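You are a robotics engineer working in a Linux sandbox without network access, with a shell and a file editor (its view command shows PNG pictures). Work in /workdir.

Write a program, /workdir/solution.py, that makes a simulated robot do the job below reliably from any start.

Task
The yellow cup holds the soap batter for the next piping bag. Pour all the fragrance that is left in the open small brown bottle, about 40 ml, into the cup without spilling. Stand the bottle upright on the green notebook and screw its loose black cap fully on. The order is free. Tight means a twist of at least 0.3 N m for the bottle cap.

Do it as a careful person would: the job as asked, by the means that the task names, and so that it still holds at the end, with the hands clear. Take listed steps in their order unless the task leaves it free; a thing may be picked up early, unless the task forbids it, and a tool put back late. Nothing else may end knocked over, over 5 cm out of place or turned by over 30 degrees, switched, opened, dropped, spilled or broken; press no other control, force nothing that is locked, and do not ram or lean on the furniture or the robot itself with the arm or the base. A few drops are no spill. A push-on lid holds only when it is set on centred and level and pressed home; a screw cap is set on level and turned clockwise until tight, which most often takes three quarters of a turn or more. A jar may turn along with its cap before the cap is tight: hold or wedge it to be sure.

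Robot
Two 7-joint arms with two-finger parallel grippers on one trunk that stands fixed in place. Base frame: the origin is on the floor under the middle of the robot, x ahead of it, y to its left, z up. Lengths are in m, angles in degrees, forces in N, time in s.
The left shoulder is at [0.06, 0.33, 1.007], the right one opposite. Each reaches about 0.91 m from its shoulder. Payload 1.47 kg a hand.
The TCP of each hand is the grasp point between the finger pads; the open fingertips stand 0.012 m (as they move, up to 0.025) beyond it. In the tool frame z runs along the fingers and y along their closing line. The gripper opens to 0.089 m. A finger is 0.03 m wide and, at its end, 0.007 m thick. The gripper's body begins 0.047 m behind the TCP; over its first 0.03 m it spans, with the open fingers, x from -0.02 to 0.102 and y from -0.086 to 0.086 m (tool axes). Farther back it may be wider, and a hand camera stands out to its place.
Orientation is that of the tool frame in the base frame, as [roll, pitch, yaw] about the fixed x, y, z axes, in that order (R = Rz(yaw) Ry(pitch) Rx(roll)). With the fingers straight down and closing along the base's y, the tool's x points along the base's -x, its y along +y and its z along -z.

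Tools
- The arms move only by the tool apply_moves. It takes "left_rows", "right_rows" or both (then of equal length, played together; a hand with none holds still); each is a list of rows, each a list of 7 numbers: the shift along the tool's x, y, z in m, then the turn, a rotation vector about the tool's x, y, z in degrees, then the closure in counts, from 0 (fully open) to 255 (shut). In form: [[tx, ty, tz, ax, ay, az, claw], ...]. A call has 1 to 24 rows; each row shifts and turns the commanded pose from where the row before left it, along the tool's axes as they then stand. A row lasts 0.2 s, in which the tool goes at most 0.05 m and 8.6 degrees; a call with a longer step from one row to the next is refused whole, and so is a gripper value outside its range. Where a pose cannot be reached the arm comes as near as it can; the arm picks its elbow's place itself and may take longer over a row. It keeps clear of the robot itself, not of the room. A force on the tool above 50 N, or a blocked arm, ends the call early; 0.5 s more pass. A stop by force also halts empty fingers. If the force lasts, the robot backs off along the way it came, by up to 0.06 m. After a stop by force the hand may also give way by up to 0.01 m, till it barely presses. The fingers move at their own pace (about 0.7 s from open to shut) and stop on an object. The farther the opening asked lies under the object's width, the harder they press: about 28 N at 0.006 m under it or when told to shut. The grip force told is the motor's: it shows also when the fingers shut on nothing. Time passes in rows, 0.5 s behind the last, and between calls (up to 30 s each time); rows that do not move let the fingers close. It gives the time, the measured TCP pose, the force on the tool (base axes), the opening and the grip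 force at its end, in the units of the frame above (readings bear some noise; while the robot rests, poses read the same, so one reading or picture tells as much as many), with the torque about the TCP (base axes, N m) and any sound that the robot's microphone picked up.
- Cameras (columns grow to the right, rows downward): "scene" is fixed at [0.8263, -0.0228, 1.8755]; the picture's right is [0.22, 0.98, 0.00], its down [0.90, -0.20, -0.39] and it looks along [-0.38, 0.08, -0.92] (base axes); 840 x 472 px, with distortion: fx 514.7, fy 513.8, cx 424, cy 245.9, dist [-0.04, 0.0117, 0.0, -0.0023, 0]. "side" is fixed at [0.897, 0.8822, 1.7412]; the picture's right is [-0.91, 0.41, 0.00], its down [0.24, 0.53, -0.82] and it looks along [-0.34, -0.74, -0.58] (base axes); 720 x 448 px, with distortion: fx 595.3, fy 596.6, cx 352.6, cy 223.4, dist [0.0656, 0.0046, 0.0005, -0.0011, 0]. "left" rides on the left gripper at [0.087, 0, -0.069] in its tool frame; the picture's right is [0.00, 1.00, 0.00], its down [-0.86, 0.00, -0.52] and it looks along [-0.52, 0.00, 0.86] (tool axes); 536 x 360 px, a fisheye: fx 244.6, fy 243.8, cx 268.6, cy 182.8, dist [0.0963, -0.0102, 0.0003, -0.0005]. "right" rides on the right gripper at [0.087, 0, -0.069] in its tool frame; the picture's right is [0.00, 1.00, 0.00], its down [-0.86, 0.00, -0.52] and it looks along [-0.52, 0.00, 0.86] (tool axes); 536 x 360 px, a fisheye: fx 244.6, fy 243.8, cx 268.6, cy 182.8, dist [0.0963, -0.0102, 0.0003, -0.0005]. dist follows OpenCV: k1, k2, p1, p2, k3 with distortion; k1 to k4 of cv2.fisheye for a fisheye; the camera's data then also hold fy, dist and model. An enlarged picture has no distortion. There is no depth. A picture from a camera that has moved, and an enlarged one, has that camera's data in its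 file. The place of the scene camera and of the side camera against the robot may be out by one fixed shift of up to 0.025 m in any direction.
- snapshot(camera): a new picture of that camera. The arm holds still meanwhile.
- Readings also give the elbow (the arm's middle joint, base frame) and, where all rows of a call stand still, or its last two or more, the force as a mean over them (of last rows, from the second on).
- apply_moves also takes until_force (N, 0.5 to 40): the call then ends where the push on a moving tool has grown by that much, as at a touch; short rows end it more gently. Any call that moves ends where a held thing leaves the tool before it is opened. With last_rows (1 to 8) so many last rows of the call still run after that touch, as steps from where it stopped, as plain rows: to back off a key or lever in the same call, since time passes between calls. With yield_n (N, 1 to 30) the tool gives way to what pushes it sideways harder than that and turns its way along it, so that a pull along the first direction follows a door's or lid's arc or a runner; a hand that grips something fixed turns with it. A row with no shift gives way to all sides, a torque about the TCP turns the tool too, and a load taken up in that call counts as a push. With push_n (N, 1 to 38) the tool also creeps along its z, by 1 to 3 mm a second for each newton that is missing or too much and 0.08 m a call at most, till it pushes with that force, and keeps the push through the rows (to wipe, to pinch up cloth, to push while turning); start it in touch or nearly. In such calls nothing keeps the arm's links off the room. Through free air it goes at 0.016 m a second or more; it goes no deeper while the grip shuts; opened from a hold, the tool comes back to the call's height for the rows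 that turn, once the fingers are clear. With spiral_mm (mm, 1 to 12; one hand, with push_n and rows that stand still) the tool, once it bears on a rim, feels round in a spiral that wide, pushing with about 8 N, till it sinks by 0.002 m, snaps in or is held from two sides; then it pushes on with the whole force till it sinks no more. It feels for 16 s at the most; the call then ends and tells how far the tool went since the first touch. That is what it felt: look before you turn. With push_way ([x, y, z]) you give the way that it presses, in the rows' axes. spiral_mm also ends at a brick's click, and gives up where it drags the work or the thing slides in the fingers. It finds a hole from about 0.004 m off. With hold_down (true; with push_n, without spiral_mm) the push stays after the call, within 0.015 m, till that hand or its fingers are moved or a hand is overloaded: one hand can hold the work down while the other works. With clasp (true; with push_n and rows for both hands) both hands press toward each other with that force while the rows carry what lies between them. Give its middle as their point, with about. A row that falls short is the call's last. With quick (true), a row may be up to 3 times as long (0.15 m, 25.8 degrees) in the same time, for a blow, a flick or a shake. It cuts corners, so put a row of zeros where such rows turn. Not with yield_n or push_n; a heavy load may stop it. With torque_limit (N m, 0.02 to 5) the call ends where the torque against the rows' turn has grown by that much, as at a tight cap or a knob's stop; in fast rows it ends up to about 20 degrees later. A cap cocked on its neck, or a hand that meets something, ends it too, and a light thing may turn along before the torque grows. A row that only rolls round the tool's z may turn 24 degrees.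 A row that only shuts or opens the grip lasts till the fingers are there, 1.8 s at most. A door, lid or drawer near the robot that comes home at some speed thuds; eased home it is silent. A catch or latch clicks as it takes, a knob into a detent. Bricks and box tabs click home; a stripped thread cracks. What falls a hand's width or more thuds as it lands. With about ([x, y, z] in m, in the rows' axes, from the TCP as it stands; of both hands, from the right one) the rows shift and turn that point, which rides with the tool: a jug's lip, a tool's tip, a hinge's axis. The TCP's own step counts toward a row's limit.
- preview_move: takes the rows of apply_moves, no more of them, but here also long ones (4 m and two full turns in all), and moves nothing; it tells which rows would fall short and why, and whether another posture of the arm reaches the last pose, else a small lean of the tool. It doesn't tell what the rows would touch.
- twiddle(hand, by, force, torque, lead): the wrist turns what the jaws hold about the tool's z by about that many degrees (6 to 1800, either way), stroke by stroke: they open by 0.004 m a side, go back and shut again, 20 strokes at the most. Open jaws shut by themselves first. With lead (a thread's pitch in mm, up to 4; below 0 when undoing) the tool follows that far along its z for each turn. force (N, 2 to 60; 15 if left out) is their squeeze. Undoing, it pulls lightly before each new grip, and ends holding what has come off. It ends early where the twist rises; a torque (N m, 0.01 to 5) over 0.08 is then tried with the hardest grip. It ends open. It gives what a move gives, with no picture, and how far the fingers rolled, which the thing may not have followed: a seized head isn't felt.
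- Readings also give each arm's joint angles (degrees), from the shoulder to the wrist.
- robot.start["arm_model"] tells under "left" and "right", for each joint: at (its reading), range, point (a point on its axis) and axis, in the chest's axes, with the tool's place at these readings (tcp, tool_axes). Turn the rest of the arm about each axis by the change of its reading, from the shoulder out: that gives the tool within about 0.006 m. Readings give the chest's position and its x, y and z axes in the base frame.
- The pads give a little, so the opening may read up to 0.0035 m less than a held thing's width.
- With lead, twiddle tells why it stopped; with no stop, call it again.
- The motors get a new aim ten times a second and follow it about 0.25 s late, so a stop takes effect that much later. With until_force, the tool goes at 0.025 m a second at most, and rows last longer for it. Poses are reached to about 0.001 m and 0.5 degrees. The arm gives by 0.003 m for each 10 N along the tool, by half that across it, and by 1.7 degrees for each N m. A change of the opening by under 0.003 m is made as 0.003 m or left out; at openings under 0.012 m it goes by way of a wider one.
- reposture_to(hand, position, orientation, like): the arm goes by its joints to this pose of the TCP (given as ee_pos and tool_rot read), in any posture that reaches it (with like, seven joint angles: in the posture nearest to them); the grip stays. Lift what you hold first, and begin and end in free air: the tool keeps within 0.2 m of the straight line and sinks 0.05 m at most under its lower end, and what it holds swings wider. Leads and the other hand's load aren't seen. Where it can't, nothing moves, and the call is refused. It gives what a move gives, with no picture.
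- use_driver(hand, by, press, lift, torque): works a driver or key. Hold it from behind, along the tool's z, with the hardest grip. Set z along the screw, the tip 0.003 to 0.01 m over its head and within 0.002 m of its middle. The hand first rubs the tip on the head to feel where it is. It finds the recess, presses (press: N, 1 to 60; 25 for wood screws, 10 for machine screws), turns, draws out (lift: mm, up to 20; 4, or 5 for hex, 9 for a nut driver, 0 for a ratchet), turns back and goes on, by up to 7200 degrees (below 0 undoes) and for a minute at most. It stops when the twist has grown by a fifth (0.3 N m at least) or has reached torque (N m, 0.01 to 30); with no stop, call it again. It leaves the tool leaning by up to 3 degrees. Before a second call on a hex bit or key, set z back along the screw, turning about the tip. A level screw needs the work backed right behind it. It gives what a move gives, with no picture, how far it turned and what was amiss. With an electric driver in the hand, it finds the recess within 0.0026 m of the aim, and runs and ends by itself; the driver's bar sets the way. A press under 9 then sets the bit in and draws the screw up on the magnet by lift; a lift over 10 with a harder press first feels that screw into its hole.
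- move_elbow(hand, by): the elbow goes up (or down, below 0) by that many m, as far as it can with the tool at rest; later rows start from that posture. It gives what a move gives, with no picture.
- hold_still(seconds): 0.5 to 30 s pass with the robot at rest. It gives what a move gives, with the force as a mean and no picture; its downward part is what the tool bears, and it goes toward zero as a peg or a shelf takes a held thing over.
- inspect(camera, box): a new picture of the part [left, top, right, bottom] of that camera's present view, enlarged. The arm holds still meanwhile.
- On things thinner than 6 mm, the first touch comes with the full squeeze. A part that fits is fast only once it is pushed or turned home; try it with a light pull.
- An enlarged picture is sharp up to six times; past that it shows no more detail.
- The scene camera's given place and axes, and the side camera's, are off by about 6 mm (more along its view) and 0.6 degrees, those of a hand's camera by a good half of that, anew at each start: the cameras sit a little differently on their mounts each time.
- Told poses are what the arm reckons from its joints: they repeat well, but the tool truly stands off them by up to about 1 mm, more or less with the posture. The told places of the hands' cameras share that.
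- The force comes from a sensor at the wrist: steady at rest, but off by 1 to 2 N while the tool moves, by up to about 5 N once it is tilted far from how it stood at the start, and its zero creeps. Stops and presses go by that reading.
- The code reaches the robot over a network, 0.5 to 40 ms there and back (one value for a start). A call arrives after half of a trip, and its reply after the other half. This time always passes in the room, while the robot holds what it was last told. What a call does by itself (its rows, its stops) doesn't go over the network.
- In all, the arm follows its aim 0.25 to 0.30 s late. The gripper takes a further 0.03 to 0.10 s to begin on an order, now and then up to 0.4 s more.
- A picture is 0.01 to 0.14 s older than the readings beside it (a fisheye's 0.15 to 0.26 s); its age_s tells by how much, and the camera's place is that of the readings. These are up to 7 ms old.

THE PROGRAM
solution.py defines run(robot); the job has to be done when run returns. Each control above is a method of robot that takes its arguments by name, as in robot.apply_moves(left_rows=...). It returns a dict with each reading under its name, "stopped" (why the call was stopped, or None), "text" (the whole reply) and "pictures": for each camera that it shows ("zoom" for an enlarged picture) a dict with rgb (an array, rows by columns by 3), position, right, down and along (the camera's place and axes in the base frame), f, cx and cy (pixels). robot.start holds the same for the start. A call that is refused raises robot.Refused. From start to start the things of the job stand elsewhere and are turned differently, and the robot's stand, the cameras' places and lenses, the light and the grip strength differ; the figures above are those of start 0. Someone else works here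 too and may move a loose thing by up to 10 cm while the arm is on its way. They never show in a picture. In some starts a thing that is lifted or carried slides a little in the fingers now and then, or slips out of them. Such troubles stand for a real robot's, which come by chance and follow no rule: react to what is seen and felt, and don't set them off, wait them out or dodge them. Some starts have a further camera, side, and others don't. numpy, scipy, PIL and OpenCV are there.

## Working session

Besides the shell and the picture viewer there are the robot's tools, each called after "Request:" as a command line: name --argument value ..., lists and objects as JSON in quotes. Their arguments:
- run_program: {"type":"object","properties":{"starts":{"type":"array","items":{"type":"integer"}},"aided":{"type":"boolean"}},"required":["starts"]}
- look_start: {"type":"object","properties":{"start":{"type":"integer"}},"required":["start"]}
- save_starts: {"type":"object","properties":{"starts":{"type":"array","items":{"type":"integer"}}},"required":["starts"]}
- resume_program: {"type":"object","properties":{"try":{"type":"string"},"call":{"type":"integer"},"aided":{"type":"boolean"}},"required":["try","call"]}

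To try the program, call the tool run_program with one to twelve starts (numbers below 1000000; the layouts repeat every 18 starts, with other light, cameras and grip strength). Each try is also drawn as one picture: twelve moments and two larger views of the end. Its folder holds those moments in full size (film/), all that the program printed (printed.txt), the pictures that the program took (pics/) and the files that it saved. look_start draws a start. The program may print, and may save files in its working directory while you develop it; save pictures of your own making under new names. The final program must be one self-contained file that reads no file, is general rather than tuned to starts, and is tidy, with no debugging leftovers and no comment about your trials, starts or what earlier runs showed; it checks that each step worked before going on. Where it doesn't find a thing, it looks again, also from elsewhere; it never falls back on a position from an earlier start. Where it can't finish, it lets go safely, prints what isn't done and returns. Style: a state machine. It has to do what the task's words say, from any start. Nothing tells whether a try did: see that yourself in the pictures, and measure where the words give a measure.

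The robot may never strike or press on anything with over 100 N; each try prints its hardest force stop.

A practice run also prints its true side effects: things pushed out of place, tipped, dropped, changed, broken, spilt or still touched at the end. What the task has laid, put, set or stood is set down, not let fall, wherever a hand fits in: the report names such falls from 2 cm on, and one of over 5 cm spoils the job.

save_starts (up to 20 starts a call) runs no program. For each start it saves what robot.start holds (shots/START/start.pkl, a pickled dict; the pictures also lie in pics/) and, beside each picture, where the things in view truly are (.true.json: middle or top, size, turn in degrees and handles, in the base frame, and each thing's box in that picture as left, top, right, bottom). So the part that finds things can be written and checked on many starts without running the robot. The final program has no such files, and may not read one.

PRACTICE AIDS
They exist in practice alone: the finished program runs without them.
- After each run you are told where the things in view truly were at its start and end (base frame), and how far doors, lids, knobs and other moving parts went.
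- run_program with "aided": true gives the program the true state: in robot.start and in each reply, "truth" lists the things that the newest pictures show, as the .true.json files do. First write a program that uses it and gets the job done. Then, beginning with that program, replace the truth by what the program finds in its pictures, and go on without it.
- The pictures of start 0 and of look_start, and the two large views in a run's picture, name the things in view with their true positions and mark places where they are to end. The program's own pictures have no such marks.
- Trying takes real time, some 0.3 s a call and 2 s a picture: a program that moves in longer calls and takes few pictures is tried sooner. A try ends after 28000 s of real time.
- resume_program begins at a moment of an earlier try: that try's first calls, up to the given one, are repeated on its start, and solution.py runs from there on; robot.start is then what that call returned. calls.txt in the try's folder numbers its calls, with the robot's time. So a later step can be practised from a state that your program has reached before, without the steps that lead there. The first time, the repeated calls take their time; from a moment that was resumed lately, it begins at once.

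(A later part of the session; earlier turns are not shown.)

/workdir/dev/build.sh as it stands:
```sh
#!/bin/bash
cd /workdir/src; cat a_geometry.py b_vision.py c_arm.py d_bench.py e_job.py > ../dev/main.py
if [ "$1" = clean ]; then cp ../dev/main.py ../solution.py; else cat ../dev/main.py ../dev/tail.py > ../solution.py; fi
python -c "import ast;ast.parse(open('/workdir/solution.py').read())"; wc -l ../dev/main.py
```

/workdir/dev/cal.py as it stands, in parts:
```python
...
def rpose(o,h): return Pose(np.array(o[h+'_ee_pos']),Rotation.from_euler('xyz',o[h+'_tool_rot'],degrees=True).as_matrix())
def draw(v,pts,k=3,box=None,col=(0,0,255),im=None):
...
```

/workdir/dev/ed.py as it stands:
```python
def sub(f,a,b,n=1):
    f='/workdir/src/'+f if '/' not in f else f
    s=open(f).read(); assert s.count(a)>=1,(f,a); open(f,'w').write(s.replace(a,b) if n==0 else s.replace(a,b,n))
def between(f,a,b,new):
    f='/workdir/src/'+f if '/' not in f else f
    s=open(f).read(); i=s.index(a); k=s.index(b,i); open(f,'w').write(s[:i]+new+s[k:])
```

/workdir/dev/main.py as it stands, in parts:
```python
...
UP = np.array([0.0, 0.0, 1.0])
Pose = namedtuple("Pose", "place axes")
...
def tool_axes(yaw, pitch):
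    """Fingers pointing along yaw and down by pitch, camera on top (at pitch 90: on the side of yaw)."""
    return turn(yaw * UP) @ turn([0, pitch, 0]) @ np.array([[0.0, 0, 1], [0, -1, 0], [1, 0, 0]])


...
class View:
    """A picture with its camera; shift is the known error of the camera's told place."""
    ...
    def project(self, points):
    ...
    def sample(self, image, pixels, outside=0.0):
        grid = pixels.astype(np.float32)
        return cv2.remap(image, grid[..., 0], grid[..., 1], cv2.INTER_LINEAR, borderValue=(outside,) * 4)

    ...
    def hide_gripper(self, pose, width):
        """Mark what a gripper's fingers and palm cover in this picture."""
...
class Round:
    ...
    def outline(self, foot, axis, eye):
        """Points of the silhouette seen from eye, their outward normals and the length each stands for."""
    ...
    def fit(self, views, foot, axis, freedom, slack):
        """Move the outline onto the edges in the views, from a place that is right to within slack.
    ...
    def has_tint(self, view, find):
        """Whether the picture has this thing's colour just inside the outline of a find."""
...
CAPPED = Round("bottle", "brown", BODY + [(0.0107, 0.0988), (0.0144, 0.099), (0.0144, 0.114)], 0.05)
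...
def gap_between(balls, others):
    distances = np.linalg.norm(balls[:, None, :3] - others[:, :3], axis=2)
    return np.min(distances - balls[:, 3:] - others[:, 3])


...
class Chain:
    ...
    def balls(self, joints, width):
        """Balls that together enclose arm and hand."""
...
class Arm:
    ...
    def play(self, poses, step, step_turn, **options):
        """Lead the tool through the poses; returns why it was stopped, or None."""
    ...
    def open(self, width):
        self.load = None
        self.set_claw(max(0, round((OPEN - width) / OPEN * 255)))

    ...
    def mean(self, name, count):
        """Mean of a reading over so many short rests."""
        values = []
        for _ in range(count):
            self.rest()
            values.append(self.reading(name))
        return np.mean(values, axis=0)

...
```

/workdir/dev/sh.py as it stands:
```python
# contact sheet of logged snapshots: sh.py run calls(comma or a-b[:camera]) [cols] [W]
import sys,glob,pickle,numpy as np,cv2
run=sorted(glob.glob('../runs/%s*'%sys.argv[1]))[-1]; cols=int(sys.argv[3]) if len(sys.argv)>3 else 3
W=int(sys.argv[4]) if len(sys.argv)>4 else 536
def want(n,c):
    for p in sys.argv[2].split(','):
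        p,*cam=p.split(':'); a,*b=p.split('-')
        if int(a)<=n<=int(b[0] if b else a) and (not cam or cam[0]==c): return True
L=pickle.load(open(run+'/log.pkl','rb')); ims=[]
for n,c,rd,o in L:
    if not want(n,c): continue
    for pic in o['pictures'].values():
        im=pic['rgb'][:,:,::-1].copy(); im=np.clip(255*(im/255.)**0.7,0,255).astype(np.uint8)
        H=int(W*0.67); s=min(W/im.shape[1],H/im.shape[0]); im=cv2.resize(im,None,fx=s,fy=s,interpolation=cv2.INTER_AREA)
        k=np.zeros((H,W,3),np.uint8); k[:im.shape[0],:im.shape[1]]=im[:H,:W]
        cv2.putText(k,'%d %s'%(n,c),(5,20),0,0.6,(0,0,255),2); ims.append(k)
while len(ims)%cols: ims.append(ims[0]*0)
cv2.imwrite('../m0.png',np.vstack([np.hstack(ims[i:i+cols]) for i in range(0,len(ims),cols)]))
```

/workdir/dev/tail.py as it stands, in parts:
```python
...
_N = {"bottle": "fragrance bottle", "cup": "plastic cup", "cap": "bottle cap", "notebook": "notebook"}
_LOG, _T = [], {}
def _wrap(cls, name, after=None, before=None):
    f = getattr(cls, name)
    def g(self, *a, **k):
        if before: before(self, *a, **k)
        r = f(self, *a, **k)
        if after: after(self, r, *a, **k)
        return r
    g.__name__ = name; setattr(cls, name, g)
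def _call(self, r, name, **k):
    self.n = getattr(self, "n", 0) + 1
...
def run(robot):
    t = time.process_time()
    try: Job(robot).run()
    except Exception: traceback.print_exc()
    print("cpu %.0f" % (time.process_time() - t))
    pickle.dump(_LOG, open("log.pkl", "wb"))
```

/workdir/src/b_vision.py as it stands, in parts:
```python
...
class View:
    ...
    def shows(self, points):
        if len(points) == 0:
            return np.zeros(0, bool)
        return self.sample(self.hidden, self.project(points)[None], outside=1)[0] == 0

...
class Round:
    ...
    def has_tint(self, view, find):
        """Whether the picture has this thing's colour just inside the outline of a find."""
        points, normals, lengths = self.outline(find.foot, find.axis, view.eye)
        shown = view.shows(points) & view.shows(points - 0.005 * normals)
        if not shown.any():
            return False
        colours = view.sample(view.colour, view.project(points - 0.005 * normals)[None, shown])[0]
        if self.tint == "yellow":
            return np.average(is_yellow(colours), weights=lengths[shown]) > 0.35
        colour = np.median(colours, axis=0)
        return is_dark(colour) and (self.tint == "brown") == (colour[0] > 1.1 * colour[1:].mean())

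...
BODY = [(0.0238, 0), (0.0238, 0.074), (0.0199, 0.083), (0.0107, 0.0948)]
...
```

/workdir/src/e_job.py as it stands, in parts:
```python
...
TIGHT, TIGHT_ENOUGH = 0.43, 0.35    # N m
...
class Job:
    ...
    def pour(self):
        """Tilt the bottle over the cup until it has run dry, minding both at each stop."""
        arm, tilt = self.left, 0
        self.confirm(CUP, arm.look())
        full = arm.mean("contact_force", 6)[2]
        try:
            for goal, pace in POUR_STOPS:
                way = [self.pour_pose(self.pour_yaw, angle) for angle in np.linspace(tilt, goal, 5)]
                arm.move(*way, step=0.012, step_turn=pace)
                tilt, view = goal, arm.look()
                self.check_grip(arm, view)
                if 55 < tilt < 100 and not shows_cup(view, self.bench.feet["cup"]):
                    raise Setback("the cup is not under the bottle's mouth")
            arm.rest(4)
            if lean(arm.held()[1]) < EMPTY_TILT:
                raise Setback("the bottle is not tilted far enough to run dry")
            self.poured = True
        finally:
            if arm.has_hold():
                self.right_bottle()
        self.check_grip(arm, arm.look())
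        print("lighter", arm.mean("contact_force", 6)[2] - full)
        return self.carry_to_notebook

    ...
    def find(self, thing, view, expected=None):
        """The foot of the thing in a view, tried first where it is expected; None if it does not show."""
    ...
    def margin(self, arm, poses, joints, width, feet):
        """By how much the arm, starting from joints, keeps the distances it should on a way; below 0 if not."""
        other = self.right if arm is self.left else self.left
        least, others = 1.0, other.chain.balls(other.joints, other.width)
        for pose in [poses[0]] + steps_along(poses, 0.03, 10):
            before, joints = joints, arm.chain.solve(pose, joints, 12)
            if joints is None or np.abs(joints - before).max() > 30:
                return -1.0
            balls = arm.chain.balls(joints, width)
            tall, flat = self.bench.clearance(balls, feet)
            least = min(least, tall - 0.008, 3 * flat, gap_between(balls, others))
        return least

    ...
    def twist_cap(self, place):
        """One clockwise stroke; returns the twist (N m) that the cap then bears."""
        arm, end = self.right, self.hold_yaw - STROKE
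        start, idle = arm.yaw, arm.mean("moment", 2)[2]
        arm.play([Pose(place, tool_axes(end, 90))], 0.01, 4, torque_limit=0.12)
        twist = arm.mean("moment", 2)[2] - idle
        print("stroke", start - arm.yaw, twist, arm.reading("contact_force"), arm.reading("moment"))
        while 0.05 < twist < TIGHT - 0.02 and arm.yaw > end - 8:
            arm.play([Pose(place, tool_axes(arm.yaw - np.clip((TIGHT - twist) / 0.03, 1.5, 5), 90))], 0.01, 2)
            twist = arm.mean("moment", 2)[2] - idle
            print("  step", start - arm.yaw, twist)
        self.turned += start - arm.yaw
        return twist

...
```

View /workdir/runs/022_start1/film.png

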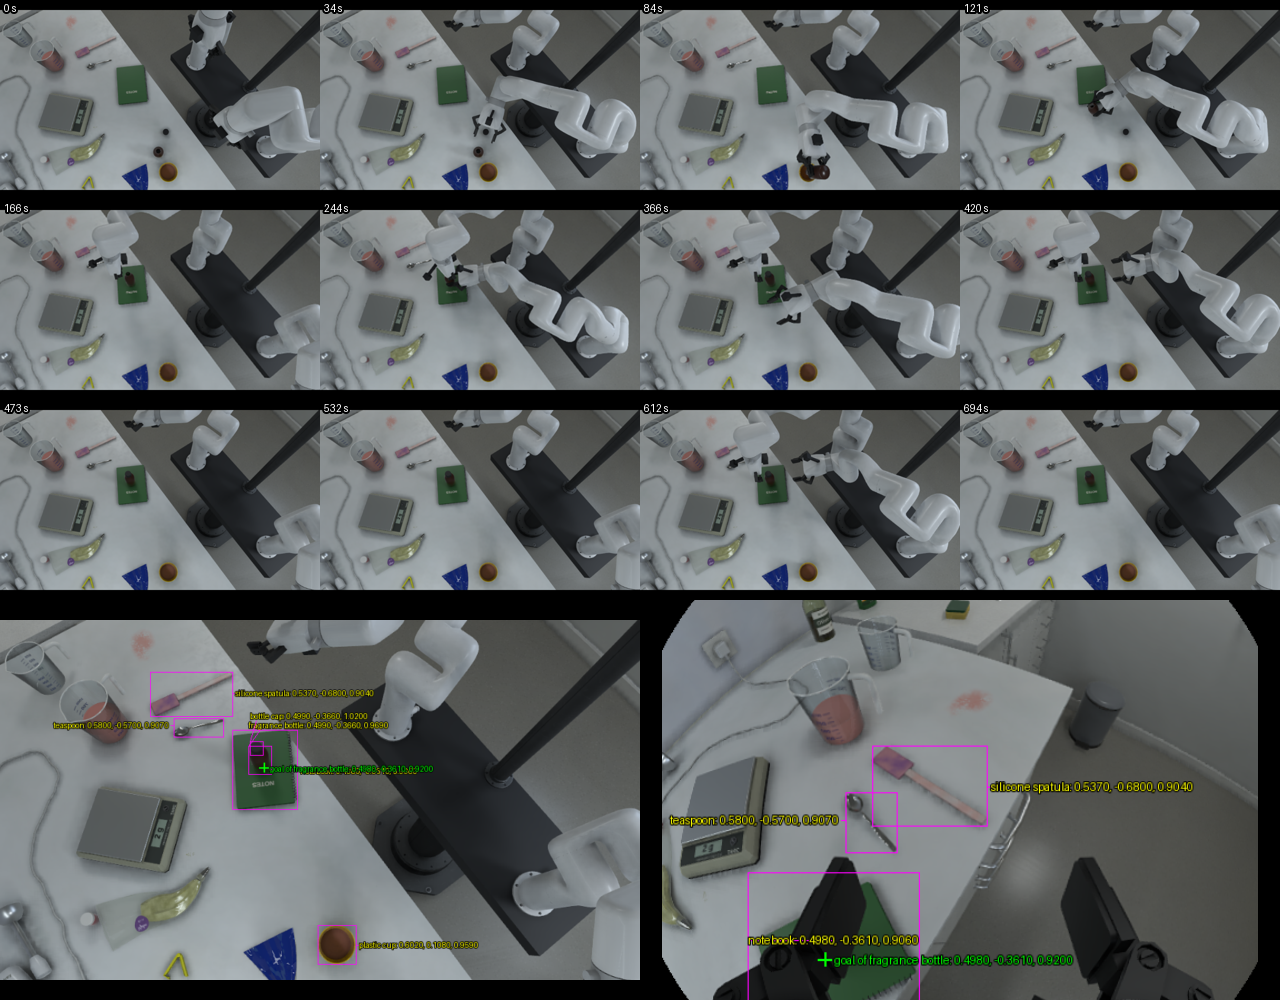

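```bash
cd /workdir/dev; cat q6.py; cat cal.py | head -40; grep -h "the torque grew" ../runs/*/printed.txt | head -3; python sh.py 022 300,301,320,345,349,350 3
```

```text
from main import *
import pickle,glob
from cal import draw, rpose
np.set_printoptions(precision=1,suppress=True)
ims=[]
for n,c,rd,o in pickle.load(open(f'../runs/021_start1/log.pkl','rb')):
    if c!='left' or not 143<n<170: continue
    p=rpose(rd,'left'); v=View(o['pictures'][c],p.axes@[0.0003,0.0005,-0.0065]); v.hide_gripper(p,rd['left_gripper_width']); v.hide_gripper(rpose(rd,'right'),rd['right_gripper_width'])
    t=[t for t in o['truth'] if t['name']=='bottle cap']
    q=rpose(rd,'right'); ft=q.place+q.axes@[0,0,0.0262]
    print(n,t and t[0]['centre'],ft*1000); ims.append(cv2.resize(draw(v,CAP.outline(ft,UP,v.eye)[0],2),None,fx=0.8,fy=0.8))
cv2.imwrite('../m0.png',np.vstack([np.hstack(ims[:2]),np.hstack(ims[2:4])]))
import sys,pickle,glob
exec(open('../src/a_geometry.py').read()); exec(open('../src/b_vision.py').read())
np.set_printoptions(precision=4, suppress=True, linewidth=160)
def rpose(o,h): return Pose(np.array(o[h+'_ee_pos']),Rotation.from_euler('xyz',o[h+'_tool_rot'],degrees=True).as_matrix())
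def draw(v,pts,k=3,box=None,col=(0,0,255),im=None):
    if im is None:
        im=np.clip(255*(v.rgb[:,:,::-1]/255.)**0.6,0,255).astype(np.uint8); im[v.hidden>0]=im[v.hidden>0]*0.8+[40,0,0]
        im=cv2.resize(im,None,fx=k,fy=k,interpolation=cv2.INTER_CUBIC)
    for u in v.project(pts): cv2.circle(im,tuple(np.int32((u+0.5)*k)),1,col,-1)
    return im



if __name__=='__main__':
    L=pickle.load(open('../runs/015_start15/log.pkl','rb')); ims=[]
    for i in (2,11,13,15,19):
        tag,h,rd,o=L[i]; T={t['name']:np.array([*t['centre'][:2],0.9]) for t in o['truth']}
        v=View(list(o['pictures'].values())[0],0); v.hide_gripper(rpose(rd,h),rd[h+'_gripper_width']); im=None
        for n,p in (('fragrance bottle',BP),('bottle cap',CP),('plastic cup',UPf)):
            if n in T: im=draw(v,Round(p).outline(T[n],UP,v.eye)[0],2,im=im)
        ims.append(im)
    cv2.imwrite('../m0.png',np.vstack([np.hstack(ims[:2]),np.hstack(ims[3:5])]))
    stopped in row 3 (right hand): the torque grew by the amount asked; the commanded pose is now the measured one {"right joints allow a turn about the tool's z of": [170.0, -190.0]}
   stop 204 stopped in row 17 (right hand): the torque grew by the amount asked; the commanded pose is
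   stop 212 stopped in row 2 (right hand): the torque grew by the amount asked; the commanded pose is Traceback (most recent call last):
  File "/workdir/dev/sh.py", line 18, in <module>
    cv2.imwrite('../m0.png',np.vstack([np.hstack(ims[i:i+cols]) for i in range(0,len(ims),cols)]))
                            ~~~~~~~~~^^^^^^^^^^^^^^^^^^^^^^^^^^^^^^^^^^^^^^^^^^^^^^^^^^^^^^^^^^^^
    return _nx.concatenate(arrs, 0, dtype=dtype, casting=casting)
           ~~~~~~~~~~~~~~~^^^^^^^^^^^^^^^^^^^^^^^^^^^^^^^^^^^^^^^
ValueError: need at least one array to concatenate
```

View /workdir/m0.png

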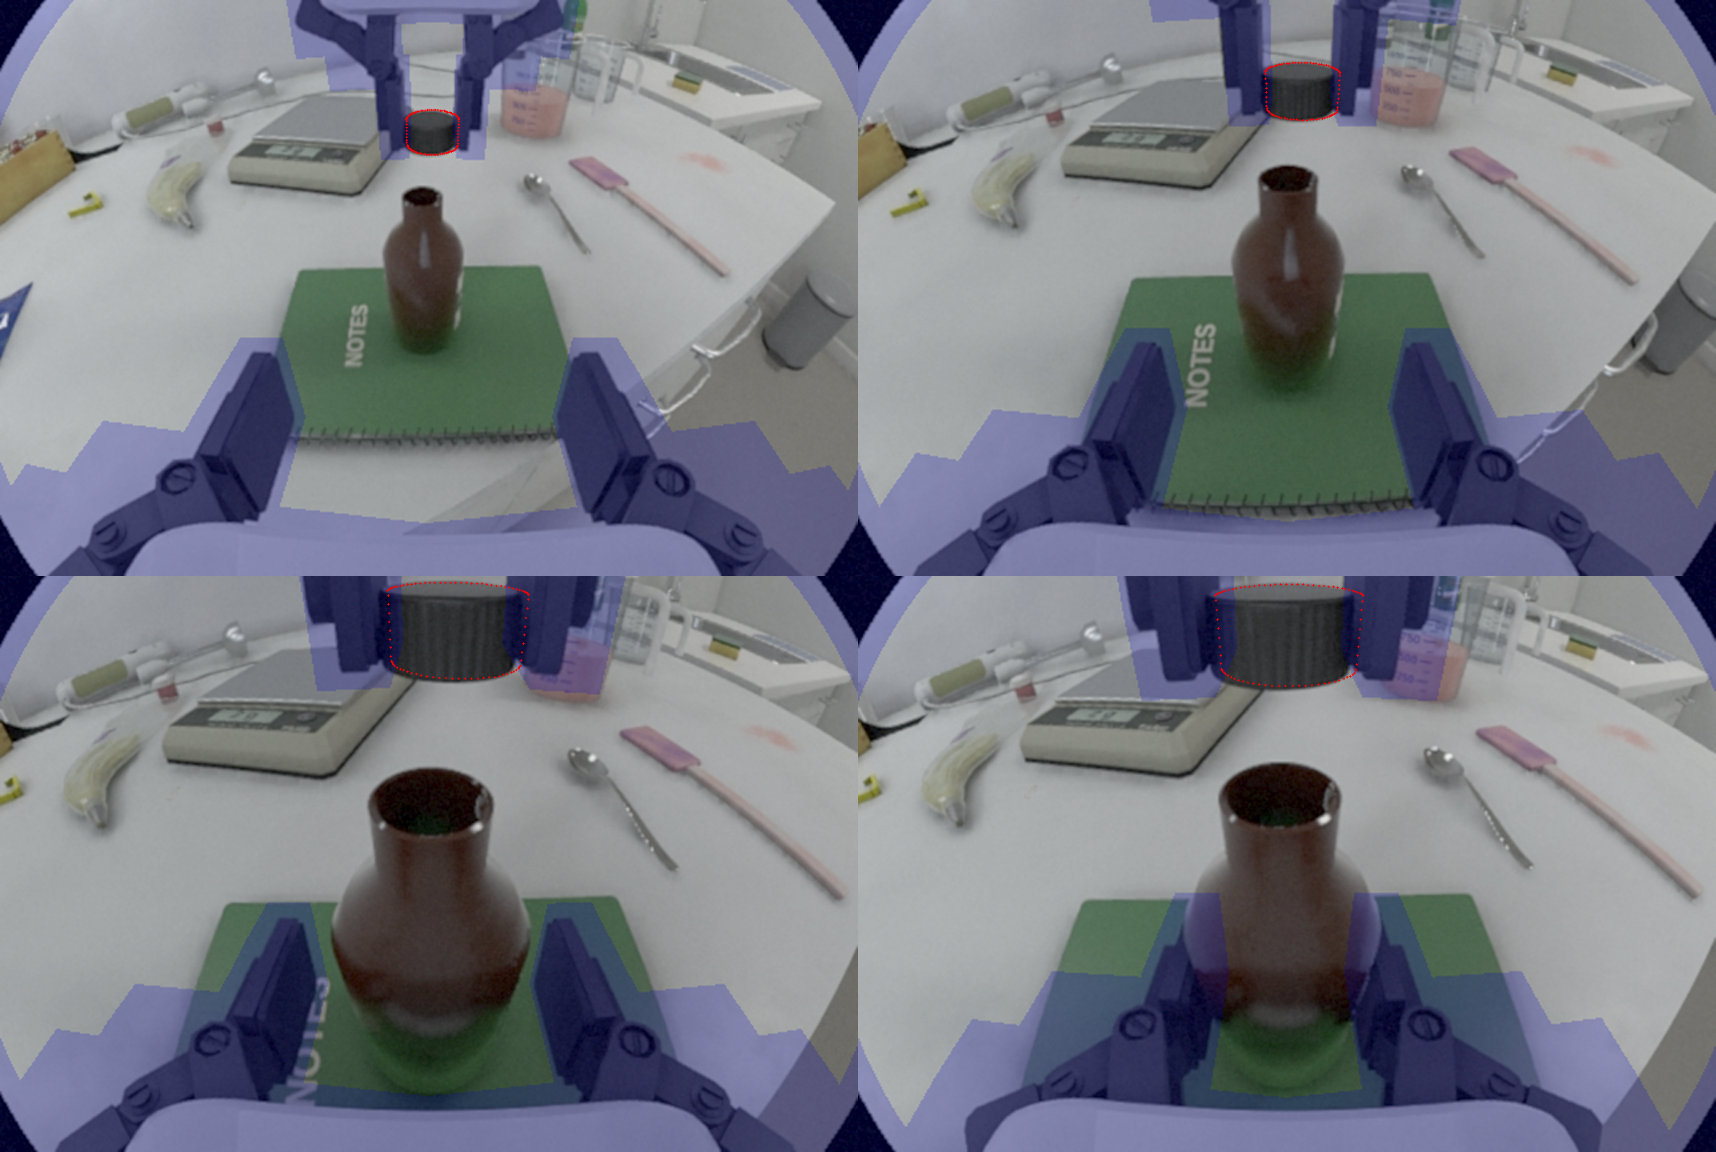

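```bash
cd /workdir/dev; cat > q7.py <<'EOF'
from main import *
import pickle,glob
from cal import draw, rpose
np.set_printoptions(precision=1,suppress=True)
ims=[]
for n,c,rd,o in pickle.load(open(f'../runs/022_start1/log.pkl','rb')):
    if c!='left' or not 295<n<355: continue
    p=rpose(rd,'left'); v=View(o['pictures'][c],p.axes@[0.0003,0.0005,-0.0065]); v.hide_gripper(p,rd['left_gripper_width']); v.hide_gripper(rpose(rd,'right'),rd['right_gripper_width'])
    t=[t for t in o['truth'] if t['name']=='fragrance bottle'][0]
    ft=np.array(t['centre'])-[0,0,.057]
    f=CAPPED.fit([v],ft,UP,np.eye(3, 6) * [[0.03], [0.03], [0.001]],0.012)
    points, normals, lengths = CAPPED.outline(f.foot, f.axis, v.eye)
    col=np.median(v.sample(v.colour, v.project(points - 0.005 * normals)[None])[0],axis=0)
    print(n,(f.foot-ft)*1000,f.match,f.seen,CAPPED.has_tint(v,f),col*100); ims.append(cv2.resize(draw(v,CAPPED.outline(ft,UP,v.eye)[0],2),None,fx=0.7,fy=0.7))
cv2.imwrite('../m0.png',np.vstack([np.hstack(ims[:2]),np.hstack(ims[3:5])]))
EOF
python q7.py
```

```text
302 [ 3.1 -0.6 -0.2] 0.9427500735969432 1.0 False [19.4 19.  17. ]
322 [ 2.9 -0.  -0.2] 0.9618543052151411 1.0 False [18.9 18.3 16.5]
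342 [ 3.2 -0.5 -0.2] 0.9354974358447489 1.0 True [18.2 17.1 15.8]
347 [ 2.7 -0.4  0.4] 0.937560587311068 1.0 True [19.9 18.6 16.6]
351 [0.8 0.8 1.6] 0.8699155267572276 1.0 False [17.  17.1 18. ]
```

View /workdir/m0.png

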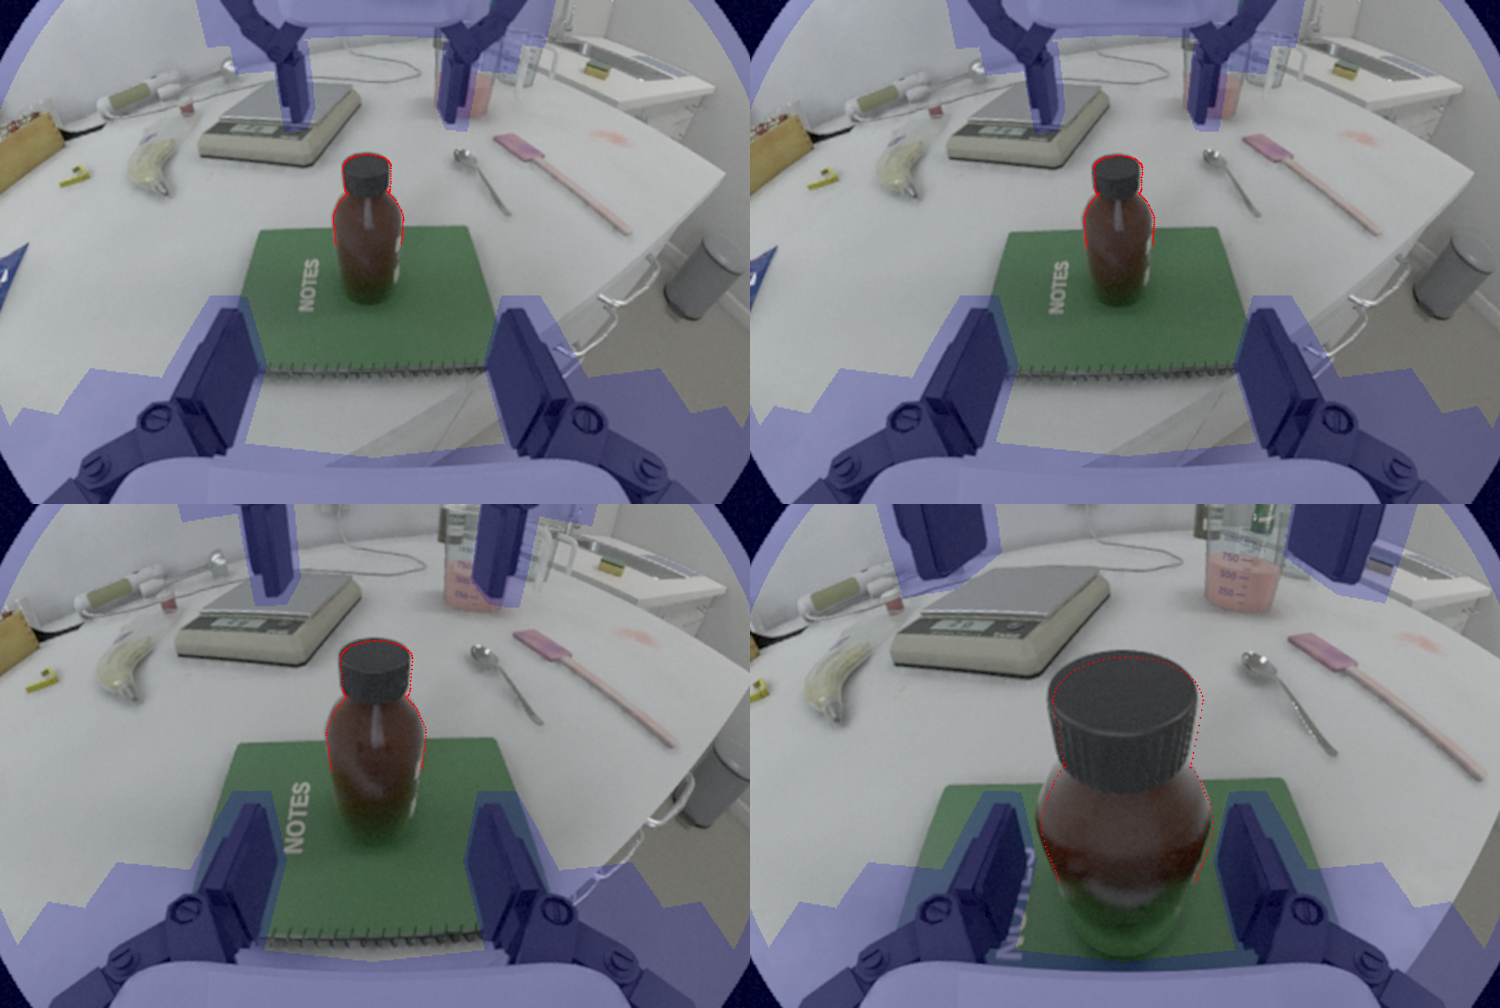

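```bash
cd /workdir/dev; cat > e.py <<'EOF'
from ed import *
sub('b_vision.py','''        shown = view.shows(points) & view.shows(points - 0.005 * normals)
''','''        shown = view.shows(points) & view.shows(points - 0.005 * normals)
        if self is CAPPED:
            shown &= (points - find.foot) @ find.axis < BODY[-1][1]
''')
between('e_job.py','''        arm.play([Pose(place, tool_axes(end, 90))], 0.01, 4, torque_limit''','''            arm.play([Pose(place, tool_axes(arm.yaw -''','''        binds = arm.play([Pose(place, tool_axes(end, 90))], 0.01, 4, torque_limit=0.12)
        twist = arm.mean("moment", 2)[2] - idle
        while (binds or twist > 0.05) and twist < TIGHT - 0.02 and arm.yaw > end - 8:
''')
sub('e_job.py','''            print("  step", start - arm.yaw, twist)
''','''            print("  step %.0f %.2f" % (start - arm.yaw, twist))
''')
EOF
python e.py; ./build.sh
```

```text
1386 ../dev/main.py
```

Request:
run_program --starts '[1,2]' --aided true

```text
start 1: the program ran to its end; ended at 289 s after 234 calls; force stops 0; side effects: none; picture: runs/023_start1/film.png
truly, at the start (base frame, m): fragrance bottle middle [0.587, 0.013, 0.956], turned 63.0 degrees; plastic cup middle [0.602, 0.108, 0.959], turned -22.0 degrees; notebook middle [0.498, -0.361, 0.906], turned -28.0 degrees; bottle cap middle [0.5, -0.05, 0.908], turned -90.0 degrees
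truly, at the end (base frame, m): fragrance bottle middle [0.506, -0.368, 0.969], turned 7.0 degrees; plastic cup middle [0.602, 0.108, 0.959], turned -22.0 degrees; notebook middle [0.498, -0.361, 0.906], turned -28.0 degrees; bottle cap middle [0.506, -0.368, 1.02], turned -80.0 degrees; teaspoon middle [0.58, -0.57, 0.907], turned -15.0 degrees; silicone spatula middle [0.537, -0.68, 0.904], turned -6.0 degrees
truly, parts that move: yellow clip bar turns from 0 (shut) to 60 (open) degrees: 52 at the start, 52 to 52 on the way, 52 at the end; tare key slides from 0 (shut) to 2 (open) mm: -0 at the start, -0 to -0 on the way, -0 at the end; yellow clip hook turns from 0 (shut) to 20 (open) degrees: -0 at the start, -0 to -0 on the way, -0 at the end; top right unit drawer slides from 0 (shut) to 475 (open) mm: 0 at the start, 0 to 0 on the way, 0 at the end
# begin 0 t 0.0
# recover 0 t 0.0
# survey 4 t 14.4
# take_bottle 11 t 21.5
  confirm bottle err [-0.1  0.1  0.0] tilt 0
  confirm bottle err [0.8 0.8 0.0] tilt 0
  confirm bottle err [0.6 0.2 0.0] tilt 0
  height 0.8993 True [ 0.1  0.9 -6.4] 0.91
  confirm bottle err [-0.1 -0.3 -0.7] tilt 0
# carry_to_cup 33 t 41.1
  grip 36 l [-44.3  -0.0  23.9] 20 err [-0.1 -1.0 -0.9] tilt 0 w 0.0467
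# pour 45 t 51.0
  confirm cup err [-0.6 -0.6 -0.7] tilt 0
lighter 0.5666666666666668
# carry_to_notebook 85 t 105.2
  feel True z 0.9616 foot 0.9118
  down {'cup': [601, 107, 899], 'cap': [501, -54, 899], 'bottle': [506, -366, 912]}
# recover 116 t 133.5
# survey 121 t 141.1
# take_cap 122 t 141.1
  confirm cap err [ 2.0 -1.3 -0.7] tilt 0
  confirm cap err [ 1.5 -0.5 -0.7] tilt 0
  feel True z 0.9226 
  confirm cap err [ 1.4 -0.5 -0.7] tilt 0
# carry_cap 140 t 159.4
# hold_bottle 142 t 167.3
  confirm bottle err [ 2.6 -0.2 -0.7] tilt 0
  confirm bottle err [ 1.6  0.3 -0.7] tilt 0
  confirm bottle err [ 0.1  1.1 -0.7] tilt 0
# seat_cap 159 t 185.8
  grip 162 l [-46.0   0.0  18.9] 15 err [ 0.1  0.1 -0.7] tilt 0 w 0.0454
  cap fit (array([-1.5, -1.4, -1.1]), '1.00 0.54')
  grip 162 r [-1.7 -1.4 25.6] 90 err [0.2 0.9 0.8] tilt 0 w 0.0288
  feel True z 1.0413 foot 1.0157
# screw_cap 168 t 195.1
  turned 70 [1.015, 1.031] 0
  turned 140 [1.014, 1.03] 0
  turned 210 [1.013, 1.029] 0
  turned 280 [1.013, 1.029] 0
   stop 205 stopped in row 17 (right hand): the torque grew by the amount asked; the commanded pose is
  step 64 0.23
  step 69 0.34
  step 71 0.39
  step 73 0.43
  turned 353 [1.012, 1.028] 0
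# recover 220 t 268.5
  feel True z 0.9618 foot 0.9125
  down {'bottle': [506, -367, 912], 'cup': [603, 107, 899]}
# survey 233 t 289.0
The job is done.
cpu 11

start 2: the program ran to its end; ended at 567 s after 446 calls; force stops 0; side effects: none; picture: runs/023_start2/film.png
truly, at the start (base frame, m): fragrance bottle middle [0.633, 0.053, 0.956], turned 16.0 degrees; plastic cup middle [0.637, 0.31, 0.959], turned -178.0 degrees; notebook middle [0.582, -0.232, 0.906], turned -5.0 degrees; bottle cap middle [0.5, 0.05, 0.908], turned -90.0 degrees
truly, at the end (base frame, m): fragrance bottle middle [0.54, 0.107, 0.956], turned 23.0 degrees; plastic cup middle [0.637, 0.31, 0.959], turned -178.0 degrees; notebook middle [0.582, -0.232, 0.906], turned -5.0 degrees; silicone spatula middle [0.538, -0.58, 0.904], turned -6.0 degrees; teaspoon middle [0.58, -0.47, 0.907], turned -15.0 degrees
truly, parts that move: tare key slides from 0 (shut) to 2 (open) mm: -0 at the start, -0 to -0 on the way, -0 at the end; yellow clip bar turns from 0 (shut) to 60 (open) degrees: 52 at the start, 52 to 52 on the way, 52 at the end; yellow clip hook turns from 0 (shut) to 20 (open) degrees: -0 at the start, -0 to -0 on the way, -0 at the end
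rry_to_notebook: no way to the notebook is clear
# recover 285 t 351.2
  feel True z 0.9494 foot 0.8992
  down {'cup': [637, 310, 899], 'cap': [499, 47, 899], 'bottle': [537, 104, 899]}
# survey 293 t 370.2
# take_bottle 294 t 370.2
  confirm bottle err [ 0.9 -1.4 -0.8] tilt 0
  confirm bottle err [ 0.7 -1.1 -0.8] tilt 0
  confirm bottle err [-0.2 -1.1 -0.8] tilt 0
  confirm bottle err [-1.1 -1.1 -0.8] tilt 0
# carry_to_notebook 316 t 390.3
carry_to_notebook: no way to the notebook is clear
# recover 316 t 390.3
  feel True z 0.9487 foot 0.8992
  down {'cup': [637, 310, 899], 'cap': [499, 47, 899], 'bottle': [537, 105, 899]}
# survey 324 t 409.0
# take_bottle 325 t 409.0
  confirm bottle err [ 0.7 -0.7 -0.8] tilt 0
  confirm bottle err [ 0.2 -0.8 -0.8] tilt 0
  confirm bottle err [-0.1 -0.6 -0.8] tilt 0
  confirm bottle err [-0.9 -0.8 -0.8] tilt 0
# carry_to_notebook 346 t 428.3
carry_to_notebook: no way to the notebook is clear
# recover 346 t 428.3
  feel True z 0.9491 foot 0.8992
  down {'cup': [637, 310, 899], 'cap': [499, 47, 899], 'bottle': [537, 105, 899]}
# survey 354 t 447.9
# take_bottle 355 t 447.9
  confirm bottle err [ 0.6 -1.7 -0.8] tilt 0
  confirm bottle err [ 0.5 -0.9 -0.8] tilt 0
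  confirm bottle err [-0.0 -1.0 -0.8] tilt 0
  confirm bottle err [-0.9 -1.3 -0.8] tilt 0
# carry_to_notebook 377 t 468.5
carry_to_notebook: no way to the notebook is clear
# recover 377 t 468.5
  feel True z 0.9491 foot 0.8991
  down {'cup': [637, 310, 899], 'cap': [499, 47, 899], 'bottle': [538, 106, 899]}
# survey 385 t 488.6
# take_bottle 386 t 488.6
  confirm bottle err [ 0.7 -1.5 -0.8] tilt 0
  confirm bottle err [ 0.6 -1.3 -0.8] tilt 0
  confirm bottle err [ 0.2 -1.0 -0.8] tilt 0
  confirm bottle err [-0.7 -1.1 -0.8] tilt 0
# carry_to_notebook 408 t 508.9
carry_to_notebook: no way to the notebook is clear
# recover 408 t 508.9
  feel True z 0.9492 foot 0.8992
  down {'cup': [637, 310, 899], 'cap': [499, 47, 899], 'bottle': [539, 106, 899]}
# survey 416 t 527.5
# take_bottle 417 t 527.5
  confirm bottle err [ 0.2 -1.1 -0.8] tilt 0
  confirm bottle err [-0.1 -0.6 -0.8] tilt 0
  confirm bottle err [-0.6 -0.6 -0.8] tilt 0
  confirm bottle err [-1.6 -0.8 -0.8] tilt 0
# carry_to_notebook 438 t 547.0
carry_to_notebook: no way to the notebook is clear
# recover 438 t 547.0
  feel True z 0.9494 foot 0.8992
  down {'cup': [637, 310, 899], 'cap': [499, 47, 899], 'bottle': [538, 106, 899]}
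Not done: screwing the cap tight; standing the bottle on the notebook.
cpu 130
```

```bash
cd /workdir; head -48 runs/023_start2/printed.txt | cut -c1-150; cat dev/p1.py
```

```text
# begin 0 t 0.0
# recover 0 t 0.0
# survey 4 t 15.1
# take_bottle 5 t 15.1
  confirm bottle err [ 1.9 -2.3  0.0] tilt 0
  confirm bottle err [ 1.8 -2.2  0.0] tilt 0
  confirm bottle err [ 1.1 -2.1  0.0] tilt 0
  height 0.8992 True [ 0.1  0.2 -3.6] 0.87
  confirm bottle err [ 0.3 -2.3 -0.8] tilt 0
# carry_to_cup 26 t 35.0
  grip 29 l [-45.0  -0.0  23.9] 20 err [-0.2 -1.0 -0.7] tilt 0 w 0.0461
# pour 42 t 48.9
  confirm cup err [ 0.8 -1.7 -0.8] tilt 0
lighter 0.733333333333333
# carry_to_notebook 82 t 103.5
  grip 93 l [-51.4   1.2  20.8] 20 err [-1.9 -2.9  1.2] tilt 2 w 0.0455
  feel True z 0.9567 foot 0.9013
  down {'cup': [638, 308, 899], 'cap': [499, 47, 899], 'bottle': [534, 105, 899]}
  confirm bottle err [ 0.5 -1.8 -0.8] tilt 0
# carry_to_notebook 102 t 123.6
carry_to_notebook: no way to the notebook is clear
# recover 102 t 123.6
  feel True z 0.9492 foot 0.8990
  down {'cup': [638, 308, 899], 'cap': [499, 47, 899], 'bottle': [538, 107, 899]}
# survey 110 t 142.3
# take_bottle 111 t 142.3
  confirm bottle err [ 2.9 -1.9 -0.8] tilt 0
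  confirm bottle err [ 2.5 -1.4 -0.8] tilt 0
  confirm bottle err [ 1.5 -1.7 -0.8] tilt 0
  confirm bottle err [ 0.7 -1.9 -0.8] tilt 0
# carry_to_notebook 133 t 162.5
carry_to_notebook: no way to the notebook is clear
# recover 133 t 162.5
  feel True z 0.9495 foot 0.8992
  down {'cup': [639, 309, 899], 'cap': [499, 47, 899], 'bottle': [539, 105, 899]}
# survey 141 t 180.3
# take_bottle 142 t 180.3
  confirm bottle err [ 0.8 -1.7 -0.8] tilt 0
  confirm bottle err [ 0.7 -1.1 -0.8] tilt 0
  confirm bottle err [-0.2 -1.3 -0.8] tilt 0
  confirm bottle err [-0.7 -1.5 -0.8] tilt 0
# carry_to_notebook 164 t 200.5
carry_to_notebook: no way to the notebook is clear
# recover 164 t 200.5
  feel True z 0.9498 foot 0.8990
  down {'cup': [637, 310, 899], 'cap': [499, 47, 899], 'bottle': [539, 104, 899]}
# survey 172 t 219.1
# take_bottle 173 t 219.1
# offline planning check
from main import *
import pickle,json,glob,time,sys
np.set_printoptions(precision=3,suppress=True)
class R:
    Refused=KeyError
    def __init__(s,st): s.start=st
ims=[]
for s in range(18):
    st=pickle.load(open(f'../shots/{s}/start.pkl','rb')); j=Job(R(st)); t0=time.time(); j.begin()
    j.views=lambda: (View(st['pictures'][c],j.shifts.get(c,0)) for c in ('scene','side','left') if c in st['pictures'])
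    j.find_all(); b=j.bench; out='%d'%s; t1=time.time()
    def put(arm,q,w=0.047):
        p=arm.chain.forward(q)[0]; j.link.readings=dict(j.link.readings); rd=j.link.readings
        rd[arm.hand+'_ee_pos']=p.place; rd[arm.hand+'_tool_rot']=Rotation.from_matrix(p.axes).as_euler('xyz',degrees=True); rd[arm.hand+'_joint angles']=q; arm.aim=p; rd[arm.hand+'_gripper_width']=w
    def follow(arm,way,w=0.047):
        q=arm.joints
        for p in steps_along([arm.aim]+way,0.02,7): q=arm.chain.solve(p,q)
        put(arm,q,w)
    for a in (j.left,j.right): a.swing=lambda p,q,a=a: put(a,q); a.open=lambda w:0; j.park(a)
    def take(grip,yaw=None):
        arm=j.left; f=b.feet['bottle']; yaw,q=j.plan_grip(f,grip,b.feet,yaw=yaw); put(arm,q); way=j.approach(f,yaw,grip); m=j.margin(arm,way,q,SIDE_OPENING,{'cup':b.feet['cup']}); follow(arm,way)
        p=arm.pose; arm.load=Load(BOTTLE,p.axes.T@(f-p.place),p.axes.T@UP); return '%.0f m%.0f'%(yaw,m*1000)
    im=cv2.resize(np.dstack([np.where(b.bare,230,90).astype(np.uint8)]*3),None,fx=4,fy=4,interpolation=0)
    px=lambda p:tuple(np.int32((np.array(p[:2])-CELLS[0,0])/CELL*4+2)[::-1].tolist())
    for n,r in(('cup',15),('cap',6),('bottle',10)): cv2.circle(im,px(b.feet[n]),r,(0,150,255),-1)
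    def carry(way):
        arm=j.left; follow(arm,way); cv2.polylines(im,[np.int32([px(w.place+w.axes@arm.load.foot) for w in way])],False,(255,0,0),1); global out; out+=' [yaw %.0f len %.2f]'%(arm.yaw,sum(apart(a.place,c.place) for a,c in zip(way,way[1:]))); return True
    j.carry=carry
    def down(arm): b.feet['bottle']=b.standing(arm.held()[0])
    j.set_down=down
    try:
        out+=' grip '+take(CARRY_GRIP); del b.feet['bottle']; j.carry_to_cup(); j.poured=True; j.carry_to_notebook(); j.park(j.left)
        (yaw,pitch),q=j.plan_cap_grip(b.feet); out+=' off %.3f cap %.0f %d'%(apart(b.feet['bottle'],b.notebook.middle),yaw,pitch); cv2.circle(im,px(b.feet['bottle']),10,(255,0,0),1)
        a=j.right; put(a,q); f=j.cap_home=b.feet.pop('cap'); follow(a,[j.over(f,yaw,0.025)],0.029); p=a.pose; a.load=Load(CAP,p.axes.T@(f-p.place),p.axes.T@UP)
        def mv(*w,**k): follow(a,list(w),0.029); global out; out+=' n%d'%len(w)
        a.move=mv; j.carry_cap(); out+=' hold '+take(HOLD_GRIP,j.hold_yaw)
        g=[]
        for d in (35,0,-43):
            follow(a,[j.over(b.feet['bottle'],j.hold_yaw+d,0.126)],0.042); g.append(gap_between(a.chain.balls(a.joints,0.042),j.left.chain.balls(j.left.joints,0.047)))
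        out+=' %s q7 %.0f'%(np.array(g),a.joints[6])
    except (Setback,TypeError) as e: out+=' FAIL '+str(e)
    print(out,'%.1f %.1fs'%(t1-t0,time.time()-t1)); cv2.putText(im,str(s),(5,20),0,0.7,(0,0,255),2); ims.append(im)
ims+=[ims[0]*0]*2
cv2.imwrite('../m0.png',np.vstack([np.hstack(ims[i:i+4]) for i in range(0,20,4)]))
```

View /workdir/runs/023_start2/film.png

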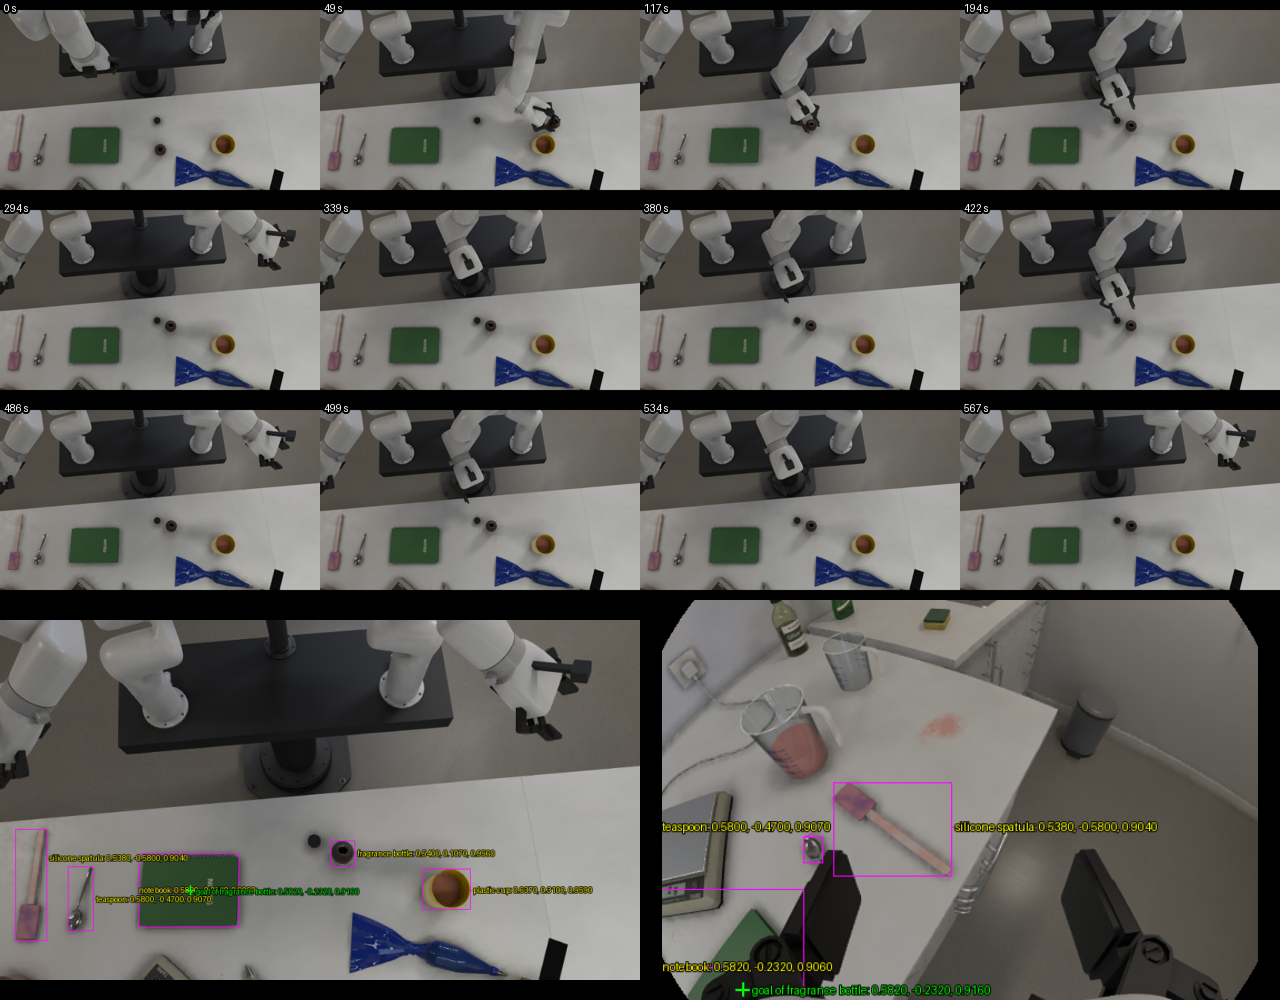

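```bash
cd /workdir/dev; cat > e.py <<'EOF'
from ed import *
between('e_job.py','''        """By how much the arm, starting''','''        for pose in [poses[0]]''','''        """By how much the arm, starting from joints, keeps the distances it should on a way; below 0 if not.

        The left arm is parked whenever the right one goes far, so only the left minds the other.
        """
        least, others = 1.0, self.right.chain.balls(self.right.joints, self.right.width)
''')
sub('e_job.py','3 * flat, gap_between(balls, others))','3 * flat, gap_between(balls, others) if arm is self.left else 1.0)')
sub('e_job.py','''        full = arm.mean("contact_force", 6)[2]
''','''        full = arm.mean("contact_force", 6)[2]
''')
EOF
python e.py
python - <<'EOF'
s=open('/workdir/dev/tail.py').read()
s=s.replace('''_LOG, _T = [], {}
''','''_LOG, _T = [], {}
_F, _print, _SUM = open("trace.txt", "w"), print, []
def print(*a):
    t = " ".join(str(x) for x in a); _F.write(t + "\\n"); _F.flush()
    if t.startswith("lighter"): _SUM.append("lighter %.2f" % a[1])
    elif t.startswith("  turned"): _SUM[:] = [x for x in _SUM if not x.startswith("turned")] + [t.strip()[:28]]
    elif t.startswith("  down"): _SUM.append("dn")
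    elif t.startswith(("   sound", "  MOVED")) or t.startswith("   stop") and "torque" not in t or not t.startswith((" ", "#")): _print(t[:150])
''')
s=s.replace('''print("cpu %.0f" % (time.process_time() - t))''','''print("cpu %.0f" % (time.process_time() - t), *_SUM)''')
open('/workdir/dev/tail.py','w').write(s)
EOF
./build.sh
```

```text
1388 ../dev/main.py
```

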